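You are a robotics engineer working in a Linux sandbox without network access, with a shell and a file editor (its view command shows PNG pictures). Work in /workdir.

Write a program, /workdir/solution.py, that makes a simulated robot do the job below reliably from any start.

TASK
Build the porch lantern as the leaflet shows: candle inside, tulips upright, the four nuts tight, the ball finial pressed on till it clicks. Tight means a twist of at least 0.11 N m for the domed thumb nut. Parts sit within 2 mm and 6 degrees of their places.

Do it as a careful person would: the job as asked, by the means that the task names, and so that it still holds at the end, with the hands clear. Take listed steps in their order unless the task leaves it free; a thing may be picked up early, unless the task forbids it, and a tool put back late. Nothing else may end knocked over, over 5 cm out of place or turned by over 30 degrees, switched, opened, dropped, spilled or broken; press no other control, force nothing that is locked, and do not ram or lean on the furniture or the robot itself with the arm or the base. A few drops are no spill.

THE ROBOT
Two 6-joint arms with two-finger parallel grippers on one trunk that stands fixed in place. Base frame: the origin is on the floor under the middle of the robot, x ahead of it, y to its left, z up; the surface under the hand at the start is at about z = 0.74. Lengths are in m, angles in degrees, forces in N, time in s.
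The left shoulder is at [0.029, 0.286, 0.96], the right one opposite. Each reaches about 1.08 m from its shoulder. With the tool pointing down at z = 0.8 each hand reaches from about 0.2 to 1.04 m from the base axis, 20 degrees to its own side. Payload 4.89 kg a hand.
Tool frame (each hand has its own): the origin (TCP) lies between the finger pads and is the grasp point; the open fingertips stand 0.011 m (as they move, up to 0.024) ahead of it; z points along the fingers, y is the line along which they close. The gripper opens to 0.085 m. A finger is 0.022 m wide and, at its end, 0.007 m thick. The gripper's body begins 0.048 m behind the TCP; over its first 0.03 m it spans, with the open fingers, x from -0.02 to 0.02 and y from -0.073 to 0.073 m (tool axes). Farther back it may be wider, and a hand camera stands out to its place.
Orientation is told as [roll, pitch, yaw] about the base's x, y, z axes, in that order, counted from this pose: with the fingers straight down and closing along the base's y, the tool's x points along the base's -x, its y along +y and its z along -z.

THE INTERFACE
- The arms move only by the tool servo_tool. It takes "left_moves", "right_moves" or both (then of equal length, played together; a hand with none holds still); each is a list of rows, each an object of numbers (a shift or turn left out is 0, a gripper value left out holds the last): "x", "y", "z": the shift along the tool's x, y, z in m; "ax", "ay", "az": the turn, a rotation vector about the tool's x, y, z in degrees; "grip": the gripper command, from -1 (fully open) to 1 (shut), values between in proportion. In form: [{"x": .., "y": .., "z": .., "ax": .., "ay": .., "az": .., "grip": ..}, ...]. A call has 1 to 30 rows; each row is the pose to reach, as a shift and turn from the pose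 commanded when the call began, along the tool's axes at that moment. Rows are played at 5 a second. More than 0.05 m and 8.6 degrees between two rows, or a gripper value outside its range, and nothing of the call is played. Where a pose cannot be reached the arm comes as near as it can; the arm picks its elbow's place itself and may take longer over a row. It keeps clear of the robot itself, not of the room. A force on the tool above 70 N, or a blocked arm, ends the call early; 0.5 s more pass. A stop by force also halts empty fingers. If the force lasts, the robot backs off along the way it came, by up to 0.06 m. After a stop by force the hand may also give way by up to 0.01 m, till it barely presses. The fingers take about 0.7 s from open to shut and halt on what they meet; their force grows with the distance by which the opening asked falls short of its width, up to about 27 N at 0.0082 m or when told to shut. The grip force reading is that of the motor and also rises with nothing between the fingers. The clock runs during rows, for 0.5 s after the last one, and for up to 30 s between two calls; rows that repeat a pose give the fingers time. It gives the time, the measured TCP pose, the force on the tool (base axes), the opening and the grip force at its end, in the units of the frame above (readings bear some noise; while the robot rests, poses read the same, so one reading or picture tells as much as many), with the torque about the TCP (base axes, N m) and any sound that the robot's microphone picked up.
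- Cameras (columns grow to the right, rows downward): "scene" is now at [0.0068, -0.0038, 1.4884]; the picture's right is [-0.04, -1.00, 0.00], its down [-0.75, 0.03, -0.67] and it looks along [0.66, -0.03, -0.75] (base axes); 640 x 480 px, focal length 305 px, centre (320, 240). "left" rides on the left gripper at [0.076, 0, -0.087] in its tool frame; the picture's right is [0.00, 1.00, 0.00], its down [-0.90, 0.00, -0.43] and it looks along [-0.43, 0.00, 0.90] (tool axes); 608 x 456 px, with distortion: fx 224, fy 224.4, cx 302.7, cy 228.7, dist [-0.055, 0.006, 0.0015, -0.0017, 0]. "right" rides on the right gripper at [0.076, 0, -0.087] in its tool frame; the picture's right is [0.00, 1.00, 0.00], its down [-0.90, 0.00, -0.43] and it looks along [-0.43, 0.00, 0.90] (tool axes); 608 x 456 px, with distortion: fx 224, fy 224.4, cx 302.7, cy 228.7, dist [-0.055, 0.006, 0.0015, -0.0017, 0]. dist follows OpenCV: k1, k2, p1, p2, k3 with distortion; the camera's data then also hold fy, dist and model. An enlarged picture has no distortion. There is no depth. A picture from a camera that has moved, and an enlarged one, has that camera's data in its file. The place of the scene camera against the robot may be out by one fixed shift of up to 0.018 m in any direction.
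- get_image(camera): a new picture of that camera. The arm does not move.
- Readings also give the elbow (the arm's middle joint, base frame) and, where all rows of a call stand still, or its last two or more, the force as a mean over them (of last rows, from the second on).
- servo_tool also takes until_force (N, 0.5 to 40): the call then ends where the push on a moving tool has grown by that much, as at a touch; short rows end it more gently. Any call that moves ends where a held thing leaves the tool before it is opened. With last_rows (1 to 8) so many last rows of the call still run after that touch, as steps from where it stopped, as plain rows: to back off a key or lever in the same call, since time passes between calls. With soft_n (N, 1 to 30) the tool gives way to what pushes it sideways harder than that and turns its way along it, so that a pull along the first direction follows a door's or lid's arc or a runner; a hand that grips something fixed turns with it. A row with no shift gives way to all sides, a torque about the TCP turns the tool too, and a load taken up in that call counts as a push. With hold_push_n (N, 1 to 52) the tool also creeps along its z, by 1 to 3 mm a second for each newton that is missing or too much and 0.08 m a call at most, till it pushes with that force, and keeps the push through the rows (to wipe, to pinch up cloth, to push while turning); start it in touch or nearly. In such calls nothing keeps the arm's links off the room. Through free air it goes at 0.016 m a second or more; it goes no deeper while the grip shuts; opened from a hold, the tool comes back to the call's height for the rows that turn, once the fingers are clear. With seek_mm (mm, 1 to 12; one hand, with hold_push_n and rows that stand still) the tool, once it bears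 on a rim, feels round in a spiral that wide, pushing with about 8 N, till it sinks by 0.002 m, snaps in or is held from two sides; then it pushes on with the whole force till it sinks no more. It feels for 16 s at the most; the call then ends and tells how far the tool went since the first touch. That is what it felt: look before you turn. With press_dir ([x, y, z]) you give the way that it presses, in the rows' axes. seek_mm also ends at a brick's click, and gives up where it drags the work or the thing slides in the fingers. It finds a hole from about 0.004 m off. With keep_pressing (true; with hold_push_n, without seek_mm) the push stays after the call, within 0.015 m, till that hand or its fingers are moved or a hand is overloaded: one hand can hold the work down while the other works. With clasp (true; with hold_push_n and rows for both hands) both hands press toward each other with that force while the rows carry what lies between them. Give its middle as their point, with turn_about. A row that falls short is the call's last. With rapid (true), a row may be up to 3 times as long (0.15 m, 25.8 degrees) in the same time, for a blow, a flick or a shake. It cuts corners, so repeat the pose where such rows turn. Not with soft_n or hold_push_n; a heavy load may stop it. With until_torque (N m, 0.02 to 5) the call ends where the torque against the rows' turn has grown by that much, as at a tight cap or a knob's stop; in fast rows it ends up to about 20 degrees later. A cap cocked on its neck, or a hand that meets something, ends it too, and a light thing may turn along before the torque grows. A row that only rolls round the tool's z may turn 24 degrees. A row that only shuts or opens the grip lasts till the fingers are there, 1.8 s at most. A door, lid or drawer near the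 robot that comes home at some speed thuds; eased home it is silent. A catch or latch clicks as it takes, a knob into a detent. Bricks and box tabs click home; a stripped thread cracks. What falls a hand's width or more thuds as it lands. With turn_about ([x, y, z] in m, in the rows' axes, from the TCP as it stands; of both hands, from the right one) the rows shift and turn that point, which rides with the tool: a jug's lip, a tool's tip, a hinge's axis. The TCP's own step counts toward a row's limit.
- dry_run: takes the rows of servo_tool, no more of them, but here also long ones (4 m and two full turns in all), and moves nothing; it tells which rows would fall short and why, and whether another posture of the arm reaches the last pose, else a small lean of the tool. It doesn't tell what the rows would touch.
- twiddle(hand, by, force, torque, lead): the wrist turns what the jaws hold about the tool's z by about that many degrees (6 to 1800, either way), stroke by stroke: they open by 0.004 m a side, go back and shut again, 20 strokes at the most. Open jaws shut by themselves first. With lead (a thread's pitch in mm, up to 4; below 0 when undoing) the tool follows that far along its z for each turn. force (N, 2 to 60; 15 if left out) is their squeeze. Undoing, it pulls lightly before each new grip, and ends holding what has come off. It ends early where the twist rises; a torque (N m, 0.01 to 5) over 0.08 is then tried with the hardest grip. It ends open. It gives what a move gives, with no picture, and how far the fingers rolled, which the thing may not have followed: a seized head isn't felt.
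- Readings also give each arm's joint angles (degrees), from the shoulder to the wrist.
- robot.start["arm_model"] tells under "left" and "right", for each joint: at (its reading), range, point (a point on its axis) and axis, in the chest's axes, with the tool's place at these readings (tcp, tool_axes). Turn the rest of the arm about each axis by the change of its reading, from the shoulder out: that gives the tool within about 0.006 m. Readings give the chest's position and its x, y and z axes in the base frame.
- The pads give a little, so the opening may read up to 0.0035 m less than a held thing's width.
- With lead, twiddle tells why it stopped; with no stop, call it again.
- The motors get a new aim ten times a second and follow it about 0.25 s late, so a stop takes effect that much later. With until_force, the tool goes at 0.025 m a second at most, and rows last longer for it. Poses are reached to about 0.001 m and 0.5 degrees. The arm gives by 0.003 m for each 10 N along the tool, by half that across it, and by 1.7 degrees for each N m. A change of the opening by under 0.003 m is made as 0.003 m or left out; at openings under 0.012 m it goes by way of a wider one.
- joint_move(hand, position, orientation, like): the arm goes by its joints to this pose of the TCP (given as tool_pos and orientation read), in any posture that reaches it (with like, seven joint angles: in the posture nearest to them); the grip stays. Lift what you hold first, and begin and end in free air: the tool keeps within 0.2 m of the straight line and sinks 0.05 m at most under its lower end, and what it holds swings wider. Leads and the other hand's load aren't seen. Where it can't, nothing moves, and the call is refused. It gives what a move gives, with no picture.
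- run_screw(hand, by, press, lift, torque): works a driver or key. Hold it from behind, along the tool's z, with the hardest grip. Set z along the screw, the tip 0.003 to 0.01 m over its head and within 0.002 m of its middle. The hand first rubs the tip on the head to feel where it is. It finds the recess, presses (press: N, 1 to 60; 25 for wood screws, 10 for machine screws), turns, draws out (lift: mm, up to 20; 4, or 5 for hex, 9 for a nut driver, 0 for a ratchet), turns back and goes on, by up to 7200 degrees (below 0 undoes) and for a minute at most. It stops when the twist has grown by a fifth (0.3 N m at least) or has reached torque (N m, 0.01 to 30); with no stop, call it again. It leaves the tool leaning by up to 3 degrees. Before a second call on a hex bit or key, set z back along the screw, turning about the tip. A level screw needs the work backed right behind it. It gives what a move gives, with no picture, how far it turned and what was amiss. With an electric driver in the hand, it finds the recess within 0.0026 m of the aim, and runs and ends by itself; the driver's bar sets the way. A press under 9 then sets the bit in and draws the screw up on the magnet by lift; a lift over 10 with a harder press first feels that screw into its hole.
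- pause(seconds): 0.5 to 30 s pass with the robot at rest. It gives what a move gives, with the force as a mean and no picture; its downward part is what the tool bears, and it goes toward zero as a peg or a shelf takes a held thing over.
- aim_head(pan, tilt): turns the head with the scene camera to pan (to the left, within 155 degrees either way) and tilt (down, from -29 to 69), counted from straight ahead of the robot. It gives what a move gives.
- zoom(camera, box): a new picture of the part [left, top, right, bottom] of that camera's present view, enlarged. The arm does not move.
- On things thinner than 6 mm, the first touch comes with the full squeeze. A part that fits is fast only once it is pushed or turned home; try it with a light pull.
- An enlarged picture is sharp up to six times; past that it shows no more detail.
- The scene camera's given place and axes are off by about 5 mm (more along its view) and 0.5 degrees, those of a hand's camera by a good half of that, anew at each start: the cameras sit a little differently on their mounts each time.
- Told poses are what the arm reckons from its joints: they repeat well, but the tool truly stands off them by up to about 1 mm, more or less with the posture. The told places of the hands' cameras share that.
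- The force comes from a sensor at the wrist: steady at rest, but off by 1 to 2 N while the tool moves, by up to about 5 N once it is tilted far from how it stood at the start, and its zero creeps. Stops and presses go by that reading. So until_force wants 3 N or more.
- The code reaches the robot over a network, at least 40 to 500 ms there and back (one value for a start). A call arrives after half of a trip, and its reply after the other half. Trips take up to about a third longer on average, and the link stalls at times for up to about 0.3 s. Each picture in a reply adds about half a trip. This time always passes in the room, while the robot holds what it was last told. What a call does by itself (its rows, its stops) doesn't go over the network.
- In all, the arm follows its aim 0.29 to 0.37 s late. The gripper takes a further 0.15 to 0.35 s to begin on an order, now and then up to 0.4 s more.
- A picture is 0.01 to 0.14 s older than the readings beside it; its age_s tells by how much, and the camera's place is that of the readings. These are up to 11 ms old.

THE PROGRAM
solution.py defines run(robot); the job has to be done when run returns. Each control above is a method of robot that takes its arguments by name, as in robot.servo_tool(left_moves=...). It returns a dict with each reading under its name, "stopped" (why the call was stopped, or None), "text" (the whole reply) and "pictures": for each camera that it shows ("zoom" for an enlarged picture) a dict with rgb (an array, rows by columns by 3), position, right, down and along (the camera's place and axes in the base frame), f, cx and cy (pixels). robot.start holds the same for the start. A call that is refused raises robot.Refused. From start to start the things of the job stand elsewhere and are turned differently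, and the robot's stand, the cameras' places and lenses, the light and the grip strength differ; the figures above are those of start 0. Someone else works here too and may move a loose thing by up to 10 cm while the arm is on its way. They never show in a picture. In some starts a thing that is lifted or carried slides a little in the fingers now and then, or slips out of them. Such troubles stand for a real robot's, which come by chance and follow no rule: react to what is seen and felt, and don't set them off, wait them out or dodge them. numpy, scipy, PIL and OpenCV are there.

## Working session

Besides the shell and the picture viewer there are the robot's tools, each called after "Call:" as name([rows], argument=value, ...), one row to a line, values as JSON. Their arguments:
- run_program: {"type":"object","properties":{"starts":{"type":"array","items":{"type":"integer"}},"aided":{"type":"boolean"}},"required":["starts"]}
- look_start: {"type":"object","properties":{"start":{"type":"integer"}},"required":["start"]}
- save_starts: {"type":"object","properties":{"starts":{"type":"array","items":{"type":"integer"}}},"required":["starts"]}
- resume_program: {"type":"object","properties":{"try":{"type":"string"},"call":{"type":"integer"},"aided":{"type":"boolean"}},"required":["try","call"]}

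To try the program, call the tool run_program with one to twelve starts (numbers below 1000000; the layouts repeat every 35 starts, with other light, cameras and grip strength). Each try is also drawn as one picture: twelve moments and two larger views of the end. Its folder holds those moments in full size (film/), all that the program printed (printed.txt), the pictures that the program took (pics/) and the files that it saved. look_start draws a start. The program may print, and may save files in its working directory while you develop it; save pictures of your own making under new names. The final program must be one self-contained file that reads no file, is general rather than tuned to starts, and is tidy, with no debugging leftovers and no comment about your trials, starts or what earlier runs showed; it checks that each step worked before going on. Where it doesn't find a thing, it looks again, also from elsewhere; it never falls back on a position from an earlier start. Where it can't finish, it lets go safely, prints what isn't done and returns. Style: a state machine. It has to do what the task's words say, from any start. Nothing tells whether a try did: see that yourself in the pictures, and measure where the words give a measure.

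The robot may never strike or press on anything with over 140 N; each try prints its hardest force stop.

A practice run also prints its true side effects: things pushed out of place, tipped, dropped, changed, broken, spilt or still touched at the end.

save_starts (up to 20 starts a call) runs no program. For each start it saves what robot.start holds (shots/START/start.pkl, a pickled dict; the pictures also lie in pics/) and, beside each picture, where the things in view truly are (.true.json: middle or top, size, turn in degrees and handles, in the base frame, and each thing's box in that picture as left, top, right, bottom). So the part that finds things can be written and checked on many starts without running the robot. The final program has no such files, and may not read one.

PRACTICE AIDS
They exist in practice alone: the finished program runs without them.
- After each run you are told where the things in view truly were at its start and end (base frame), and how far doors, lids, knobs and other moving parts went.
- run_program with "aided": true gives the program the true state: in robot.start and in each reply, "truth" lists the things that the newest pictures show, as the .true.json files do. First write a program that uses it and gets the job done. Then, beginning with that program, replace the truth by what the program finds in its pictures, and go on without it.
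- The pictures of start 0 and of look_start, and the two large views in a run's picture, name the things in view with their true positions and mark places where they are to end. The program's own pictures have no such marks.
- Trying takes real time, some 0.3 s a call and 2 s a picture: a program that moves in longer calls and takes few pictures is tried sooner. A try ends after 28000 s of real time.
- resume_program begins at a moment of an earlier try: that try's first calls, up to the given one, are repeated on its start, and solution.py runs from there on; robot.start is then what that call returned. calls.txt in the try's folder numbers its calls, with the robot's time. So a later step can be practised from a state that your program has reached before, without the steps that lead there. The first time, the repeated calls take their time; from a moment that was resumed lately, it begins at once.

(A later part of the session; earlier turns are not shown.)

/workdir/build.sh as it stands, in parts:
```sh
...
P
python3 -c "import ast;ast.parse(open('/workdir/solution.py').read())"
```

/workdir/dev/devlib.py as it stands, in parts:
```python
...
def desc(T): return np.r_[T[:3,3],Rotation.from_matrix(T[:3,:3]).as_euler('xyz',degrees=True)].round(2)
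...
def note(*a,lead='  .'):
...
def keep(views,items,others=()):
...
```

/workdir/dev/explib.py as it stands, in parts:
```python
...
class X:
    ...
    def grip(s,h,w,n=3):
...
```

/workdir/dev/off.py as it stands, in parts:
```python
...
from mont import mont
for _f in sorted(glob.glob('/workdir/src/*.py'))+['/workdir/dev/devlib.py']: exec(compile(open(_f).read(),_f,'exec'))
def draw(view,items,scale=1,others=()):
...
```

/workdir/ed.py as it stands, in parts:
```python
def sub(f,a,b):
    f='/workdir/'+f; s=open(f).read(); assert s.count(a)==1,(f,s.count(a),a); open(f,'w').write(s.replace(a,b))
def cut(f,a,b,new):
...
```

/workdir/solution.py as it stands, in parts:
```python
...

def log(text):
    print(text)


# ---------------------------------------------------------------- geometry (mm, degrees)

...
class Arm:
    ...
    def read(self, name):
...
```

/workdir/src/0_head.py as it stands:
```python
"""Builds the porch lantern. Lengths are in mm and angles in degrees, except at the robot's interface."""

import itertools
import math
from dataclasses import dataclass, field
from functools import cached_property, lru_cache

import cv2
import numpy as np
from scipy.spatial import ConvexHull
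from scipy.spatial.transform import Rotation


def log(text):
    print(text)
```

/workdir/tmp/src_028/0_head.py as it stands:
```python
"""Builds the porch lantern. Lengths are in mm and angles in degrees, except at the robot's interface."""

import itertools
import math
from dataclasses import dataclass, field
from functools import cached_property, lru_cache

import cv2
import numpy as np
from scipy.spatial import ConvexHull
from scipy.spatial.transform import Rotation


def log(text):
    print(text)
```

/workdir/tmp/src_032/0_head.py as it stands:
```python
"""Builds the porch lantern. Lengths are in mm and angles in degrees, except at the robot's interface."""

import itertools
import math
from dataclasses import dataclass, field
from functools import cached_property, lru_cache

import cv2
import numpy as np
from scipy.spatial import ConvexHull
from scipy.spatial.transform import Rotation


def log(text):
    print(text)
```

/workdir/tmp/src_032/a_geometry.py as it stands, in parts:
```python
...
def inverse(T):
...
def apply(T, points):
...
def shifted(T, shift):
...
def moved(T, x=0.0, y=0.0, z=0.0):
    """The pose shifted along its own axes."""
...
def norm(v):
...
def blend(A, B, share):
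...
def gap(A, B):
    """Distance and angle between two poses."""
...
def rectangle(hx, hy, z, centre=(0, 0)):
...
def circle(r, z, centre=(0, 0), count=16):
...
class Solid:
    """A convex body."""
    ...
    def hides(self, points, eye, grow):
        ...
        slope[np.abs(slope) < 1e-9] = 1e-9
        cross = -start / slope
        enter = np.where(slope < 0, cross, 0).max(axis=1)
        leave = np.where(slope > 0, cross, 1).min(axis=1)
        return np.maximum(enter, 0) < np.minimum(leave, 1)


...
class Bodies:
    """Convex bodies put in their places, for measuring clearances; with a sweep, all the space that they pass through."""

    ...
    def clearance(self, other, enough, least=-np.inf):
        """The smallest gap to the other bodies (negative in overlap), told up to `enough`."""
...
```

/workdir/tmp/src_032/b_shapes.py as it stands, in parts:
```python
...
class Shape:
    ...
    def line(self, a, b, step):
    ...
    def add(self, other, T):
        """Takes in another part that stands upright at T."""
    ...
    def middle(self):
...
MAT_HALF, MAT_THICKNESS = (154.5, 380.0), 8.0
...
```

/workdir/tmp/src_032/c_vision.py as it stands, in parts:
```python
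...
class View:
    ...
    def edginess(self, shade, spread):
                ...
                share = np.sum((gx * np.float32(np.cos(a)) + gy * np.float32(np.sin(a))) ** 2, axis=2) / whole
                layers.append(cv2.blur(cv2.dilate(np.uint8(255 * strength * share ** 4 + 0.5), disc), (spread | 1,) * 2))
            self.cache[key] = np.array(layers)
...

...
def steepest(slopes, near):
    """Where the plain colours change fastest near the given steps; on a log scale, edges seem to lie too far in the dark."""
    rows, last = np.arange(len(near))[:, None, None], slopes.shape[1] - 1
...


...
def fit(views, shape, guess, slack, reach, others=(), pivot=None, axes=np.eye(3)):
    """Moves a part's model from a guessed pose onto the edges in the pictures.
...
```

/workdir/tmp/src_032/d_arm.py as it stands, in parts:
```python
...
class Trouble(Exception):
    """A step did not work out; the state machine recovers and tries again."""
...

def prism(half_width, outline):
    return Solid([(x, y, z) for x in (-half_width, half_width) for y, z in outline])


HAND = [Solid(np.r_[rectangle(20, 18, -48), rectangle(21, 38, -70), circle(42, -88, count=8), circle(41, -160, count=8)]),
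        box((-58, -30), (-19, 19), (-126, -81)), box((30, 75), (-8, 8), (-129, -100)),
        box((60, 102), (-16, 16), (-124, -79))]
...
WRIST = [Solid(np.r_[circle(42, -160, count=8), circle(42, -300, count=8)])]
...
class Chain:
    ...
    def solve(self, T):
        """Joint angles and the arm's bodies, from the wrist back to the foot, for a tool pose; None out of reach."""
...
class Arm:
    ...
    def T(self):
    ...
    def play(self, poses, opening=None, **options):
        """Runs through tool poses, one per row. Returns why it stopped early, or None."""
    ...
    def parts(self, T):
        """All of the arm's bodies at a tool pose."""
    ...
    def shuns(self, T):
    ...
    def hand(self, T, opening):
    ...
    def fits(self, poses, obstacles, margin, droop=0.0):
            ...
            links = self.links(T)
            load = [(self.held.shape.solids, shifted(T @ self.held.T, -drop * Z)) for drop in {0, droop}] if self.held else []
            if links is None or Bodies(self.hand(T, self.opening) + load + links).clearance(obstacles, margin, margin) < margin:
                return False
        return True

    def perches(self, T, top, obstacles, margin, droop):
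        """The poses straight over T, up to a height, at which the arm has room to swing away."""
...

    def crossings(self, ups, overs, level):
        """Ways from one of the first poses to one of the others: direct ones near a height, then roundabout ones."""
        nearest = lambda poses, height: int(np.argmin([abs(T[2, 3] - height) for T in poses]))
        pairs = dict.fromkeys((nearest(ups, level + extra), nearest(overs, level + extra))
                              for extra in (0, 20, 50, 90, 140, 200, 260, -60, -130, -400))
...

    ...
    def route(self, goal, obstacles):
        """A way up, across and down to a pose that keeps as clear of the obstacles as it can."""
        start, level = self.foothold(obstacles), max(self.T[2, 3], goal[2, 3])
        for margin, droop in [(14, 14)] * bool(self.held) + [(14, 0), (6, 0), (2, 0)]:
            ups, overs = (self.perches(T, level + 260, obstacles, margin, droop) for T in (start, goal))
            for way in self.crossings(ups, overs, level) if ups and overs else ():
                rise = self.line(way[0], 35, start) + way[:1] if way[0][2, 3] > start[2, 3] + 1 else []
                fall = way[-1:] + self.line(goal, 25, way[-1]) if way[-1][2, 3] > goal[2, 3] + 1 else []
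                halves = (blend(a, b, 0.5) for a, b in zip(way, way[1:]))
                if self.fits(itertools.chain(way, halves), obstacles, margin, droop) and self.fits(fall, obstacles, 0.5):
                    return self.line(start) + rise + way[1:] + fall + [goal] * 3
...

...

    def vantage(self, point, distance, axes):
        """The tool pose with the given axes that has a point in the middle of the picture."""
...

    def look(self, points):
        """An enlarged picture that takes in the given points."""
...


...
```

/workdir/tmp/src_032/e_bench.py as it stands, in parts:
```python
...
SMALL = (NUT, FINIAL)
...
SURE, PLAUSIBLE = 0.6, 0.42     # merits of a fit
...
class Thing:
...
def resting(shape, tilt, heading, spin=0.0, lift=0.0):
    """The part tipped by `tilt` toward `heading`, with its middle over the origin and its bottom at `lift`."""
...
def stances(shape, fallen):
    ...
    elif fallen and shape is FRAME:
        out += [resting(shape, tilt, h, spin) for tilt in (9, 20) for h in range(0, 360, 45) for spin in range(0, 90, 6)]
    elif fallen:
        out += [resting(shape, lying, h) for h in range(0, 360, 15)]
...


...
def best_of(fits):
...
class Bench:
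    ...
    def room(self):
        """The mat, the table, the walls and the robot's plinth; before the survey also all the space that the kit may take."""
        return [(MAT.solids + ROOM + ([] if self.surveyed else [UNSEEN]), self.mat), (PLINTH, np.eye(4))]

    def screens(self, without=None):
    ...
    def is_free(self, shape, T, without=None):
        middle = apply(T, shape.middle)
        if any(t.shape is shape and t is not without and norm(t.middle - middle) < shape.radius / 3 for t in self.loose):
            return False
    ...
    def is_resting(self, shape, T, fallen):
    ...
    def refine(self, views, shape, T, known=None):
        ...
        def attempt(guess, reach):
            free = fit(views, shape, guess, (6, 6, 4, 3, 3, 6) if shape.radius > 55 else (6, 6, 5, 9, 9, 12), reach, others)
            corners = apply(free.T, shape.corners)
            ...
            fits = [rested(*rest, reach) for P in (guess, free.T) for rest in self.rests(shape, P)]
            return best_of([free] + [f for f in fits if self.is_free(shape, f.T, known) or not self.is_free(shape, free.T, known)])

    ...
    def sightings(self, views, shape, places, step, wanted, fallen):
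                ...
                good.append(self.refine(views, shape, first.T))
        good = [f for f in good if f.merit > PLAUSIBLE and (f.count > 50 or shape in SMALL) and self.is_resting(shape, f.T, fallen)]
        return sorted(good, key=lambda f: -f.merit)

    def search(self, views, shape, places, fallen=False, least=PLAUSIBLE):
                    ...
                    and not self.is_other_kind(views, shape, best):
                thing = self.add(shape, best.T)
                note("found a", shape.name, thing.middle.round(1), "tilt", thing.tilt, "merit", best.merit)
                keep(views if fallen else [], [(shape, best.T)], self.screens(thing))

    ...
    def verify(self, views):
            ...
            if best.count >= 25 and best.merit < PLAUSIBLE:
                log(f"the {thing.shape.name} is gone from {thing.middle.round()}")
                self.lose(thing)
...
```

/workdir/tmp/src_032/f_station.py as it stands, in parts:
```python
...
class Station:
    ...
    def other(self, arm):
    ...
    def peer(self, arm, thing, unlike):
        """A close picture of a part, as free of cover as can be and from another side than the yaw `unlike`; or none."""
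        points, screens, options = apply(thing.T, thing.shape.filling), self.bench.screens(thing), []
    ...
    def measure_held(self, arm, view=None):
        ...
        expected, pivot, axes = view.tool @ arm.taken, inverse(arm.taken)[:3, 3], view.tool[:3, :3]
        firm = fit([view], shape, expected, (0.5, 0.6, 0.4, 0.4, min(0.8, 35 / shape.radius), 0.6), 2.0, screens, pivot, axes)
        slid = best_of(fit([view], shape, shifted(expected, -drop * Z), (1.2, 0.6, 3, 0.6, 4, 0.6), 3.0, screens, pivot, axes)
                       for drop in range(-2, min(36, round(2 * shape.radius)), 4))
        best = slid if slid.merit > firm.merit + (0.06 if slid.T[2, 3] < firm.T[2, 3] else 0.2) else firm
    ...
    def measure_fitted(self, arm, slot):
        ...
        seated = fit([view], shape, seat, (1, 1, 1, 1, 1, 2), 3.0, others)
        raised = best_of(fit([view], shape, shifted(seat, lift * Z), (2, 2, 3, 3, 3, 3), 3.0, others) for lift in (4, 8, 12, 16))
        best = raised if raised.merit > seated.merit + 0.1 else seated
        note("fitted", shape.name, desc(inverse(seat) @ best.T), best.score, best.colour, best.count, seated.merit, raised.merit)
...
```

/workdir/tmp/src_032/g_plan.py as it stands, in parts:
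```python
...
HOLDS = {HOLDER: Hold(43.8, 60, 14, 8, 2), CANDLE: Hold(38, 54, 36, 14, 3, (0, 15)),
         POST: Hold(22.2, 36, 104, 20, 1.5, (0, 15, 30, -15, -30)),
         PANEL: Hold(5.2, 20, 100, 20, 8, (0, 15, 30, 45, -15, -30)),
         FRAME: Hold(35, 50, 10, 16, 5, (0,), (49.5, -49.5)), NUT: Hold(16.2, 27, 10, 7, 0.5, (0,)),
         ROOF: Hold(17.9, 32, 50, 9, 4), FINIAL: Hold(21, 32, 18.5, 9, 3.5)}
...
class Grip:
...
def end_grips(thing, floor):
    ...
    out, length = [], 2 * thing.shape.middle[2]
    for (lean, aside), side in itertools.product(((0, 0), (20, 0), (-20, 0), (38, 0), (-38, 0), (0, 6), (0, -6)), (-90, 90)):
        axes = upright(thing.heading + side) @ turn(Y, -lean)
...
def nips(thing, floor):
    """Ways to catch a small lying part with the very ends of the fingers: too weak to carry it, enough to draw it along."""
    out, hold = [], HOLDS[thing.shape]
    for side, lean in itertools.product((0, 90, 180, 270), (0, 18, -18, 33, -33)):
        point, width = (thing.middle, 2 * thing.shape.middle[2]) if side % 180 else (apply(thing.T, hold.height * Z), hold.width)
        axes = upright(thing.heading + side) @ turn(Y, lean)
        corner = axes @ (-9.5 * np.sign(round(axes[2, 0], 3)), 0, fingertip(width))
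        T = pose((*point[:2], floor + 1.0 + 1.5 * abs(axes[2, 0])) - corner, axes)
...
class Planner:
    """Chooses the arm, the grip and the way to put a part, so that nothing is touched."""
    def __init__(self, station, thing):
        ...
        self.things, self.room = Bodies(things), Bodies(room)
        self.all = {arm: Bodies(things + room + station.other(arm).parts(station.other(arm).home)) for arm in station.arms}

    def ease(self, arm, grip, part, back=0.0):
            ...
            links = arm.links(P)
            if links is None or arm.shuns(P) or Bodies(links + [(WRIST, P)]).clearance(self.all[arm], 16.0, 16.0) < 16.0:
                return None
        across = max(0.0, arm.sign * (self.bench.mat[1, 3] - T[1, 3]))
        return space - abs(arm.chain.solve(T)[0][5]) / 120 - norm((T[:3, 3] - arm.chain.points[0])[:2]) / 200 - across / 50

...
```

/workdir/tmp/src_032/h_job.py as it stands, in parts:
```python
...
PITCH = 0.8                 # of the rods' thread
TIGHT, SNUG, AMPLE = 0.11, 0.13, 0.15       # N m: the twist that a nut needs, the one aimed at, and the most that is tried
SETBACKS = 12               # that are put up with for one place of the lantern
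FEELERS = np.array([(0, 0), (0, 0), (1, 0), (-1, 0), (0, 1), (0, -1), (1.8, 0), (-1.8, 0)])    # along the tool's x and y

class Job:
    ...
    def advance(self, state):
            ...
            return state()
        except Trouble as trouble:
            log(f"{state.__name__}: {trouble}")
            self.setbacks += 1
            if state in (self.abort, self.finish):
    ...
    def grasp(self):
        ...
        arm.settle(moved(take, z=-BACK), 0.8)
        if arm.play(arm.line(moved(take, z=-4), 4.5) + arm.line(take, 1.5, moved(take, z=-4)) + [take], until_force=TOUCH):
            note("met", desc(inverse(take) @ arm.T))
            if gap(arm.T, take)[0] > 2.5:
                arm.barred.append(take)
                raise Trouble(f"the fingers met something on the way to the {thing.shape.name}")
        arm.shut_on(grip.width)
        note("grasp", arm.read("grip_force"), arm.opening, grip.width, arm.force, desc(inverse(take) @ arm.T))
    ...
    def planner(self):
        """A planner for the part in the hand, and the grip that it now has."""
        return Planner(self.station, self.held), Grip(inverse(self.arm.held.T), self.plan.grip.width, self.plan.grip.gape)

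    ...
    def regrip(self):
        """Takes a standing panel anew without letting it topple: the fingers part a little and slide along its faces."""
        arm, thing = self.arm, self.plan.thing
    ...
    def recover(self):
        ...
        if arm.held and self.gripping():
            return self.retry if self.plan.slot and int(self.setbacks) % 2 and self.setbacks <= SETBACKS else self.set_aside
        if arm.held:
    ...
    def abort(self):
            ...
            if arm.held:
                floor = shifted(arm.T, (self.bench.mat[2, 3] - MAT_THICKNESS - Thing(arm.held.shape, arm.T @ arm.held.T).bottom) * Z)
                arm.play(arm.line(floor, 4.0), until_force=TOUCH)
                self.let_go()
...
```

```bash
cd /workdir; cat ed.py; cat > tmp/tidy_edit.py <<'P'
import sys; sys.path.insert(0,'/workdir')
from ed import sub
A,C,D,E,F,G,H=[f'src/{n}.py' for n in ('a_geometry','c_vision','d_arm','e_bench','f_station','g_plan','h_job')]
sub('src/0_head.py','from dataclasses import dataclass, field','from dataclasses import dataclass')
sub(A,'"""Convex bodies put in their places, for measuring clearances; with a sweep, all the space that they pass through."""',
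      '"""Convex bodies in their places, for measuring clearances; with a sweep, all the space that they pass."""')
sub(A,'''        cross = -start / slope
        enter = np.where(slope < 0, cross, 0).max(axis=1)
        leave = np.where(slope > 0, cross, 1).min(axis=1)''','''        meet = -start / slope
        enter = np.where(slope < 0, meet, 0).max(axis=1)
        leave = np.where(slope > 0, meet, 1).min(axis=1)''')
sub(C,'''                layers.append(cv2.blur(cv2.dilate(np.uint8(255 * strength * share ** 4 + 0.5), disc), (spread | 1,) * 2))''',
'''                layer = np.uint8(255 * strength * share ** 4 + 0.5)
                layers.append(cv2.blur(cv2.dilate(layer, disc), (spread | 1,) * 2))''')
sub(C,'"""Where the plain colours change fastest near the given steps; on a log scale, edges seem to lie too far in the dark."""',
      '"""Where the plain colours change fastest near the given steps, which a log scale puts too far in the dark."""')
sub(D,'''HAND = [Solid(np.r_[rectangle(20, 18, -48), rectangle(21, 38, -70), circle(42, -88, count=8), circle(41, -160, count=8)]),''',
'''HAND = [Solid(np.r_[rectangle(20, 18, -48), rectangle(21, 38, -70),
                    circle(42, -88, count=8), circle(41, -160, count=8)]),''')
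sub(D,'''            load = [(self.held.shape.solids, shifted(T @ self.held.T, -drop * Z)) for drop in {0, droop}] if self.held else []
            if links is None or Bodies(self.hand(T, self.opening) + load + links).clearance(obstacles, margin, margin) < margin:
                return False
''','''            if links is None:
                return False
            drops = {0, droop} if self.held else ()
            load = [(self.held.shape.solids, shifted(T @ self.held.T, -drop * Z)) for drop in drops]
            if Bodies(self.hand(T, self.opening) + load + links).clearance(obstacles, margin, margin) < margin:
                return False
''')
sub(D,'''                halves = (blend(a, b, 0.5) for a, b in zip(way, way[1:]))
                if self.fits(itertools.chain(way, halves), obstacles, margin, droop) and self.fits(fall, obstacles, 0.5):''',
'''                marks = itertools.chain(way, (blend(a, b, 0.5) for a, b in zip(way, way[1:])))
                if self.fits(marks, obstacles, margin, droop) and self.fits(fall, obstacles, 0.5):''')
sub(D,'def crossings(self, ups, overs, level):','def crossings(self, ups, overs, height):')
sub(D,'''        nearest = lambda poses, height: int(np.argmin([abs(T[2, 3] - height) for T in poses]))
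        pairs = dict.fromkeys((nearest(ups, level + extra), nearest(overs, level + extra))''',
'''        nearest = lambda poses, z: int(np.argmin([abs(T[2, 3] - z) for T in poses]))
        pairs = dict.fromkeys((nearest(ups, height + extra), nearest(overs, height + extra))''')
sub(D,'start, level = self.foothold','start, height = self.foothold')
sub(D,'self.perches(T, level + 260','self.perches(T, height + 260')
sub(D,'self.crossings(ups, overs, level)','self.crossings(ups, overs, height)')
sub(D,'def prism(half_width, outline):\n    return Solid([(x, y, z) for x in (-half_width, half_width) for y, z in outline])',
      'def prism(half_width, section):\n    return Solid([(x, y, z) for x in (-half_width, half_width) for y, z in section])')
sub(E,'''        out += [resting(shape, tilt, h, spin) for tilt in (9, 20) for h in range(0, 360, 45) for spin in range(0, 90, 6)]''',
'''        out += [resting(shape, tilt, h, spin) for tilt in (9, 20) for h in range(0, 360, 45)
                for spin in range(0, 90, 6)]''')
sub(E,'''"""The mat, the table, the walls and the robot's plinth; before the survey also all the space that the kit may take."""''',
      '''"""The mat, the table, the walls and the robot's plinth; before the survey also wherever the kit may be."""''')
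sub(E,'''        if any(t.shape is shape and t is not without and norm(t.middle - middle) < shape.radius / 3 for t in self.loose):''',
'''        twins = [t for t in self.loose if t.shape is shape and t is not without]
        if any(norm(t.middle - middle) < shape.radius / 3 for t in twins):''')
sub(E,'''            free = fit(views, shape, guess, (6, 6, 4, 3, 3, 6) if shape.radius > 55 else (6, 6, 5, 9, 9, 12), reach, others)''',
'''            slack = (6, 6, 4, 3, 3, 6) if shape.radius > 55 else (6, 6, 5, 9, 9, 12)
            free = fit(views, shape, guess, slack, reach, others)''')
sub(E,'''            return best_of([free] + [f for f in fits if self.is_free(shape, f.T, known) or not self.is_free(shape, free.T, known)])''',
'''            if self.is_free(shape, free.T, known):
                fits = [f for f in fits if self.is_free(shape, f.T, known)]
            return best_of([free] + fits)''')
sub(E,'''        good = [f for f in good if f.merit > PLAUSIBLE and (f.count > 50 or shape in SMALL) and self.is_resting(shape, f.T, fallen)]
        return sorted(good, key=lambda f: -f.merit)''','''        good = [f for f in good if f.merit > PLAUSIBLE and (f.count > 50 or shape in SMALL)]
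        return sorted((f for f in good if self.is_resting(shape, f.T, fallen)), key=lambda f: -f.merit)''')
sub(E,'''                thing = self.add(shape, best.T)
                note("found a", shape.name, thing.middle.round(1), "tilt", thing.tilt, "merit", best.merit)
                keep(views if fallen else [], [(shape, best.T)], self.screens(thing))''',
'''                self.add(shape, best.T)
                note("found a", shape.name, self.loose[-1].middle.round(1), "tilt", self.loose[-1].tilt, "merit", best.merit)
                keep(views if fallen else [], [(shape, best.T)], self.screens(self.loose[-1]))''')
sub(E,'''log(f"the {thing.shape.name} is gone from {thing.middle.round()}")''','''log(f"the {thing.shape.name} is gone from its place")''')
sub(F,'"""A close picture of a part, as free of cover as can be and from another side than the yaw `unlike`; or none."""',
      '"""A close picture of a part, as free of cover as can be and from another side than `unlike`; or none."""')
sub(F,'''        firm = fit([view], shape, expected, (0.5, 0.6, 0.4, 0.4, min(0.8, 35 / shape.radius), 0.6), 2.0, screens, pivot, axes)
        slid = best_of(fit([view], shape, shifted(expected, -drop * Z), (1.2, 0.6, 3, 0.6, 4, 0.6), 3.0, screens, pivot, axes)
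''','''        tight, wide = (0.5, 0.6, 0.4, 0.4, min(0.8, 35 / shape.radius), 0.6), (1.2, 0.6, 3, 0.6, 4, 0.6)
        firm = fit([view], shape, expected, tight, 2.0, screens, pivot, axes)
        slid = best_of(fit([view], shape, shifted(expected, -drop * Z), wide, 3.0, screens, pivot, axes)
''')
sub(F,'''        raised = best_of(fit([view], shape, shifted(seat, lift * Z), (2, 2, 3, 3, 3, 3), 3.0, others) for lift in (4, 8, 12, 16))''',
'''        raised = best_of(fit([view], shape, shifted(seat, lift * Z), (2, 2, 3, 3, 3, 3), 3.0, others)
                         for lift in (4, 8, 12, 16))''')
sub(G,'''    for (lean, aside), side in itertools.product(((0, 0), (20, 0), (-20, 0), (38, 0), (-38, 0), (0, 6), (0, -6)), (-90, 90)):''',
'''    ways = ((0, 0), (20, 0), (-20, 0), (38, 0), (-38, 0), (0, 6), (0, -6))
    for (lean, aside), side in itertools.product(ways, (-90, 90)):''')
sub(G,'"""Ways to catch a small lying part with the very ends of the fingers: too weak to carry it, enough to draw it along."""',
      '"""Ways to catch a small lying part with the very ends of the fingers: too weak to carry, enough to draw it."""')
sub(G,'''    out, hold = [], HOLDS[thing.shape]
    for side, lean in itertools.product((0, 90, 180, 270), (0, 18, -18, 33, -33)):
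        point, width = (thing.middle, 2 * thing.shape.middle[2]) if side % 180 else (apply(thing.T, hold.height * Z), hold.width)
''','''    out, hold = [], HOLDS[thing.shape]
    by_ends, by_sides = (thing.middle, 2 * thing.shape.middle[2]), (apply(thing.T, hold.height * Z), hold.width)
    for side, lean in itertools.product((0, 90, 180, 270), (0, 18, -18, 33, -33)):
        point, width = by_ends if side % 180 else by_sides
''')
sub(G,'''        self.all = {arm: Bodies(things + room + station.other(arm).parts(station.other(arm).home)) for arm in station.arms}''',
'''        self.all = {station.other(idle): Bodies(things + room + idle.parts(idle.home)) for idle in station.arms}''')
sub(G,'''            if links is None or arm.shuns(P) or Bodies(links + [(WRIST, P)]).clearance(self.all[arm], 16.0, 16.0) < 16.0:
                return None
        across = max(0.0, arm.sign * (self.bench.mat[1, 3] - T[1, 3]))
        return space - abs(arm.chain.solve(T)[0][5]) / 120 - norm((T[:3, 3] - arm.chain.points[0])[:2]) / 200 - across / 50''',
'''            if links is None or arm.shuns(P) or Bodies(links + [(WRIST, P)]).clearance(self.all[arm], 16, 16) < 16:
                return None
        roll, reach = abs(arm.chain.solve(T)[0][5]), norm((T[:3, 3] - arm.chain.points[0])[:2])
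        across = max(0.0, arm.sign * (self.bench.mat[1, 3] - T[1, 3]))
        return space - roll / 120 - reach / 200 - across / 50''')
sub(H,'''TIGHT, SNUG, AMPLE = 0.11, 0.13, 0.15       # N m: the twist that a nut needs, the one aimed at, and the most that is tried''',
      '''TIGHT, SNUG, AMPLE = 0.11, 0.13, 0.15       # N m: the twist that a nut needs, the one aimed at, and the most tried''')
sub(H,'''FEELERS = np.array([(0, 0), (0, 0), (1, 0), (-1, 0), (0, 1), (0, -1), (1.8, 0), (-1.8, 0)])    # along the tool's x and y''',
      '''FEELERS = np.array([(0, 0), (0, 0), (1, 0), (-1, 0), (0, 1), (0, -1), (1.8, 0), (-1.8, 0)])     # in the tool's x, y''')
sub(H,'''        if arm.play(arm.line(moved(take, z=-4), 4.5) + arm.line(take, 1.5, moved(take, z=-4)) + [take], until_force=TOUCH):
            note("met", desc(inverse(take) @ arm.T))
            if gap(arm.T, take)[0] > 2.5:
                arm.barred.append(take)
                raise Trouble(f"the fingers met something on the way to the {thing.shape.name}")
''','''        near = moved(take, z=-4)
        touched = arm.play(arm.line(near, 4.5) + arm.line(take, 1.5, near) + [take], until_force=TOUCH)
        note("met" if touched else "free", desc(inverse(take) @ arm.T))
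        if touched and gap(arm.T, take)[0] > 2.5:
            arm.barred.append(take)
            raise Trouble(f"the fingers met something on the way to the {thing.shape.name}")
''')
sub(H,'''        return Planner(self.station, self.held), Grip(inverse(self.arm.held.T), self.plan.grip.width, self.plan.grip.gape)''',
'''        grip = self.plan.grip
        return Planner(self.station, self.held), Grip(inverse(self.arm.held.T), grip.width, grip.gape)''')
sub(H,'"""Takes a standing panel anew without letting it topple: the fingers part a little and slide along its faces."""',
      '"""Takes a standing panel anew without letting it topple: the fingers part a little and slide along it."""')
sub(H,'''            return self.retry if self.plan.slot and int(self.setbacks) % 2 and self.setbacks <= SETBACKS else self.set_aside''',
'''            again = self.plan.slot and int(self.setbacks) % 2 and self.setbacks <= SETBACKS
            return self.retry if again else self.set_aside''')
sub(H,'''                floor = shifted(arm.T, (self.bench.mat[2, 3] - MAT_THICKNESS - Thing(arm.held.shape, arm.T @ arm.held.T).bottom) * Z)
                arm.play(arm.line(floor, 4.0), until_force=TOUCH)''',
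'''                drop = Thing(arm.held.shape, arm.T @ arm.held.T).bottom - self.bench.mat[2, 3] + MAT_THICKNESS
                arm.play(arm.line(shifted(arm.T, -drop * Z), 4.0), until_force=TOUCH)''')
P
python3 tmp/tidy_edit.py; grep -n '.\{121,\}' src/*.py | grep -v ':\s*\(note\|keep\)(' | cut -c1-200; grep -n "field" src/*.py
```

```text
def sub(f,a,b):
    f='/workdir/'+f; s=open(f).read(); assert s.count(a)==1,(f,s.count(a),a); open(f,'w').write(s.replace(a,b))
def cut(f,a,b,new):
    "replaces from a up to (not including) b; b=None: to the end"
    f='/workdir/'+f; s=open(f).read(); assert s.count(a)==1,(f,s.count(a),a); i=s.index(a); j=len(s) if b is None else s.index(b,i+1)
    open(f,'w').write(s[:i]+new+s[j:])
```

```bash
cd /workdir; python3 - <<'P'
from ed import sub
sub('src/h_job.py','''        except Trouble as trouble:
            log(f"{state.__name__}: {trouble}")
''','''        except (Trouble, ArithmeticError, LookupError, ValueError, cv2.error) as trouble:
            log(f"{state.__name__}: {trouble}")
            note("" if isinstance(trouble, Trouble) else "EXCEPTION " + traceback.format_exc())
''')
P
cat > tidy.py <<'P'
"joins src into the final solution.py without the development notes"
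import glob,re,ast,builtins,collections
parts=[open(f).read().strip('\n') for f in sorted(glob.glob('/workdir/src/*.py'))]
s='\n\n\n'.join(parts)+'\n'
s=''.join(l for l in s.splitlines(True) if not re.match(r'\s*(note|keep)\(',l))
s=s.replace('def log(text):\n    print(text)\n\n\n','')
s=re.sub(r'(?<![\w.])log\(','print(',s)
open('/workdir/solution.py','w').write(s)
tree=ast.parse(s)
loads=collections.Counter(n.id for n in ast.walk(tree) if isinstance(n,ast.Name) and isinstance(n.ctx,ast.Load))
attrs=collections.Counter(n.attr for n in ast.walk(tree) if isinstance(n,ast.Attribute) and isinstance(n.ctx,ast.Load))
stores={n.id for n in ast.walk(tree) if isinstance(n,ast.Name) and isinstance(n.ctx,ast.Store)}
stores|={n.name for n in ast.walk(tree) if isinstance(n,(ast.FunctionDef,ast.ClassDef))}|{n.arg for n in ast.walk(tree) if isinstance(n,ast.arg)}
stores|={(a.asname or a.name) for n in ast.walk(tree) if isinstance(n,(ast.Import,ast.ImportFrom)) for a in n.names}|{n.name for n in ast.walk(tree) if isinstance(n,ast.ExceptHandler) and n.name}
print('undefined',[n for n in loads if n not in stores and not hasattr(builtins,n)])
print('unused',[n for n in stores if not loads[n] and not attrs[n]])
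print('unused attrs',{n.attr for n in ast.walk(tree) if isinstance(n,ast.Attribute) and isinstance(n.ctx,ast.Store) and not attrs[n.attr]})
for f in ast.walk(tree):
    if isinstance(f,ast.FunctionDef):
        l={n.id for n in ast.walk(f) if isinstance(n,ast.Name) and isinstance(n.ctx,ast.Load)}
        st={n.id for n in ast.walk(f) if isinstance(n,ast.Name) and isinstance(n.ctx,ast.Store)}|{n.arg for n in ast.walk(f) if isinstance(n,ast.arg)}
        if st-l-{'_','self'}: print('unused in',f.name,st-l-{'_','self'})
print(len(s.splitlines()),'lines; long:',[i+1 for i,l in enumerate(s.splitlines()) if len(l)>120])
P
python3 tidy.py; grep -n "print(\|truth\|open(" solution.py; head -20 solution.py; grep -n "#" solution.py | cut -c1-170
```

```text
undefined []
unused ['run', '_', '__init__', 'vantage']
unused attrs set()
2433 lines; long: []
1453:                print(f"the {thing.shape.name} is gone from its place")
1990:            print(f"{state.__name__}: {trouble}")
2239:        print(f"the nut stands {felt:.2f} N m")
2330:        print(f"fitted a {shape.name}")
2426:        print("not done: " + ", ".join(undone) if undone else "the lantern is built")
"""Builds the porch lantern. Lengths are in mm and angles in degrees, except at the robot's interface."""

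import itertools
import math
from dataclasses import dataclass
from functools import cached_property, lru_cache

import cv2
import numpy as np
from scipy.spatial import ConvexHull
from scipy.spatial.transform import Rotation


# ---------------------------------------------------------------- geometry (mm, degrees)

X, Y, Z = np.eye(3)


def turn(axis, angle=1.0):
    """Rotation matrix for a turn about an axis, by the angle times the axis' length."""
14:# ---------------------------------------------------------------- geometry (mm, degrees)
173:# ---------------------------------------------------------------- the parts of the kit
181:        self.spin = spin        # the turn about z after which it looks the same; 0 if round
182:        self.shade = shade      # how much a change of brightness counts as an edge
403:# ---------------------------------------------------------------- pictures and model fitting
405:# For each colour: the range of red over blue, and of green over both less a share of the former.
410:MAT_TONE = np.float32([0, -0.35, 0.05])     # the mat's colour ratios for a camera without a colour cast
777:# ---------------------------------------------------------------- the arms
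785:DETOURS = np.random.default_rng(0).normal(0, (20, 18, 22, 22, 15, 0), (50, 6))     # offsets of the joints
908:        self.home = None        # where it waits while the other arm works
909:        self.held = None        # a Thing, with its pose in the tool's frame
910:        self.taken = None       # that pose as it was when the part was gripped, or when it last slid
911:        self.barred = []        # poses that it has lately failed to get to
1133:# ---------------------------------------------------------------- what stands where
1139:SURE, PLAUSIBLE = 0.6, 0.42     # merits of a fit
1141:# Seen from the mat: the table, the walls on the left and behind, and the cabinet on the left wall.
1245:        self.fitted = []        # Things with their poses in the base's frame
1247:        self.lost = []          # Things that are no longer where they were last seen
1508:# ---------------------------------------------------------------- looking round
1725:# ---------------------------------------------------------------- grips and places
1730:BACK = 50.0         # the last, straight stretch of the way to a part
1736:    T: np.ndarray       # the part's seat in the base's frame
1737:    entry: float        # how far over its seat the part first meets the lantern
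1738:    sunk: float = 2.5   # a part that gets down to this height has found its place
1758:    gape: float         # the opening on the way in and out
1759:    height: float       # where the fingers' middle line crosses the part's axis
1760:    depth: float        # how far the fingertips reach past that point
1762:    leans: tuple = (0, 15, 30)      # of the fingers to the part's axis, for fitting it; above 0 the camera is low
1775:    T: np.ndarray       # the tool's pose in the part's frame
1838:    goal: np.ndarray        # the part's pose when it is let go
1839:    slot: Slot = None       # None if the part is only moved, to be taken anew
1841:    drawn: bool = False     # whether it stays on the bench all the way
1961:# ---------------------------------------------------------------- the job
1963:TOUCH, FIRM = 4.0, 10.0     # N
1964:PRESS = 32.0                # N, the most that the finial is pressed with
1965:PITCH = 0.8                 # of the rods' thread
1966:TIGHT, SNUG, AMPLE = 0.11, 0.13, 0.15       # N m: the twist that a nut needs, the one aimed at, and the most tried
1967:SETBACKS = 12               # that are put up with for one place of the lantern
1968:FEELERS = np.array([(0, 0), (0, 0), (1, 0), (-1, 0), (0, 1), (0, -1), (1.8, 0), (-1.8, 0)])     # in the tool's x, y
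1979:        self.clearings = 0      # times that a part was moved away from the lantern before its turn
1980:        self.setbacks = 0       # troubles since a part was last fitted
1981:        self.misses = 0         # times that the held part has missed its place
1982:        self.hunts = 0          # searches since a part was last lost or fitted
1983:        self.proud = 0.0        # how far over its seat the part at hand was last seen
1984:        self.fast = False       # whether the nut at hand is tight, or the finial has clicked
```

```bash
cd /workdir; python3 - <<'P'
from ed import cut
cut('src/d_arm.py','    def vantage(','    def look(','')
P
cd dev; (OMP_NUM_THREADS=1 python3 fake.py 3 2>&1 | tail -3) & (OMP_NUM_THREADS=1 python3 fake.py 16 2>&1 | tail -3); wait; cd ..; python3 tidy.py
```

```text
    arm.cast = view.balance(bench.everywhere(10, -30))
               ^^^^^^^^^^^^
AttributeError: 'V' object has no attribute 'balance'
    arm.cast = view.balance(bench.everywhere(10, -30))
               ^^^^^^^^^^^^
AttributeError: 'V' object has no attribute 'balance'
undefined []
unused ['run', '__init__', '_']
unused attrs set()
2429 lines; long: []
```

```bash
cd /workdir/dev; cat fake.py
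```

```text
"""Kinematic dry run of the whole state machine on saved layouts (no vision, no physics)."""
exec(open("/workdir/dev/off.py").read())
import time,random
NAMES={'lantern base':BASE,'candle holder':HOLDER,'battery candle':CANDLE,'grooved corner post':POST,'tulip panel':PANEL,'lantern top frame':FRAME,'lantern roof':ROOF,'domed thumb nut':NUT,'ball finial':FINIAL}
QUIET=[True]; LINES=[]
def note(*a,lead='  .'):
    t=' '.join([lead]+[str(x) for x in a]); LINES.append(t)
    if not QUIET[0]: print(t,flush=True)
def log(t): note(t,lead='#')
class Ref(Exception): pass
class Fake:
    Refused=Ref
    def __init__(s,n): s.start=pickle.load(open(f'/workdir/shots/{n}/start.pkl','rb')); s.rows=0; s.last={}
def layout(n,job,rng):
    seen={}
    for c in ('scene','left','right'):
        for t in json.load(open(f'/workdir/shots/{n}/pics/000_{c}.true.json'))['things']: seen[(t['name'],tuple(t['centre']))]=t
    T=list(seen.values()); b=job.bench
    fr=[t for t in T if 'frame' in t['name']][0]
    F=level(fr['centre'][0]*1000,fr['centre'][1]*1000,749,fr['yaw']+90); b.mat=F@MATOFF; b.leaflet=b.mat@LEAFOFF
    for t in T:
        sh=NAMES.get(t['name']); c=np.array(t['centre'])*1000
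        if sh is BASE: b.base=level(c[0],c[1],749,t['yaw'])
        elif sh in SMALL: b.add(sh,shifted(resting(sh,LYING.get(sh,90),t['yaw']+90),(*c[:2],b.floor(c))))
        elif sh: b.add(sh,level(c[0],c[1],761 if sh is FRAME else b.floor(c,-10),t['yaw']+(90*rng.integers(4) if sh is POST else 0)))
    for sh in KIT:
        while b.missing(sh)>0:
            p=apply(b.mat,(rng.uniform(-170,120),rng.uniform(-380,380),0)); p[2]=b.floor(p)
            P=shifted(resting(sh,LYING.get(sh,90) if sh in SMALL else 0,rng.uniform(0,360)),p)
            if Bodies([(sh.solids,P)]).clearance(Bodies(b.things()),30)>=18: b.add(sh,P)
_j=ck('024_start22',607) if glob.glob('/workdir/runs/024_start22/ck0607*') else load(sorted(glob.glob('/workdir/runs/024_start22/ck*'))[0])[0]
_j=load(sorted(glob.glob('/workdir/runs/024_start22/ck*'))[0])[0]
MATOFF=inverse(level(670,255,749,0))@_j.bench.mat; MATOFF[2,3]=0; LEAFOFF=inverse(_j.bench.mat)@_j.bench.leaflet
def play(self,poses,opening=None,**o):
    poses=list(poses); T=self.T; stop=None
    for P in poses:
        d,a=gap(T,P)
        if d>50 or a>8.6: raise Trouble(f'ROW TOO LONG {d:.0f} {a:.1f}')
        s=self.chain.solve(P)
        if s is None or not self.chain.allows(s[0],0): note('UNREACHABLE ROW',desc(P),lead='#'); break
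        T=P; self.robot.rows+=1
    if o.get('until_force') and self.held and JOB[0].plan.slot:
        j=JOB[0]; floor=j.over_seat({NUT:6,FINIAL:0 if o['until_force']>20 else 5}.get(j.slot.shape,0))
        if T[2,3]<floor[2,3]: T=floor; stop='force'
        if o['until_force']>20: self.heard='snap'
    self.readings[self.side+'_tool_pos']=T[:3,3]/1000
    self.readings[self.side+'_orientation']=Rotation.from_matrix(T[:3,:3]@DOWN.T).as_euler('xyz',degrees=True)
    if opening is not None: self.readings[self.side+'_opening']=(opening or JOB[0].plan.grip.width)/1000
    return stop
JOB=[None]
Arm.play=play; Arm.look=lambda s,p:type('V',(),{'blockers':[]})()
Station.measure=Station.measure_held=Station.measure_both=Station.find_lantern=lambda *a:None
Station.measure_fitted=lambda s,arm,slot:Fit(s.bench.base@slot.T,1,99,1)
Bench.verify=lambda *a:None
Job.twist=lambda *a,**k:True
Job.strain=lambda *a,**k:0.14
def calibrate(views,shape,guess,c):
    if len(views)<6: note('FEW CAL VIEWS',len(views),lead='#')
    return c,guess
Bench.search_base=lambda s,*a:s.base
Bench.refine_mat=Bench.search=lambda *a:None
Station.find_mat=lambda s:None
def dry(n,seed=0,tweak=None):
    r=Fake(n); job=JOB[0]=Job(r); rng=np.random.default_rng(seed); LINES.clear(); layout(n,job,rng)
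    if tweak: tweak(job,rng)
    state=job.survey; t=time.time(); grasps=0
    while state:
        note(f'[{r.rows}] {state.__name__}',job.slot.shape.name if job.slot else '',job.plan.arm.side if job.plan else '',lead='')
        grasps+=state.__name__=='grasp'
        if grasps>70: log('LOOP'); break
        state=job.advance(state)
    bad=[l for l in LINES if l.startswith('#') and 'fitted' not in l and 'stands' not in l or 'SHORT' in l or ('] leave' in l and 'nut' not in l and 'finial' not in l)]
    print(n,seed,'base',desc(job.bench.base)[[0,1,5]].round(),'rows',r.rows,'grasps',grasps,f'{time.time()-t:.0f}s',*[b[:110] for b in bad[:6]+bad[6:][-1:]],sep=' | ',flush=True)
    return job
if __name__=='__main__':
    import warnings; warnings.simplefilter('ignore')
    if sys.argv[1]=='v': QUIET[0]=False; sys.argv.pop(1)
    for a in sys.argv[1:]: dry(*map(int,a.split(':')))
```

```bash
cd /workdir/dev; sed -i "s/type('V',(),{'blockers':\[\]})()/type('V',(),{'blockers':[],'balance':lambda s,p:np.zeros(3,np.float32)})()/" fake.py; (OMP_NUM_THREADS=1 python3 fake.py 3 2>&1 | tail -3) & (OMP_NUM_THREADS=1 python3 fake.py 16 2>&1 | tail -3); wait; cd ..; python3 tidy.py
```

```text
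3 | 0 | base | [474.  73. -89.] | rows | 4139 | grasps | 26 | 38s | # the lantern is built
16 | 0 | base | [452.  73. 148.] | rows | 4029 | grasps | 25 | 42s | # the lantern is built
undefined []
unused ['__init__', '_', 'run']
unused attrs set()
2429 lines; long: []
```

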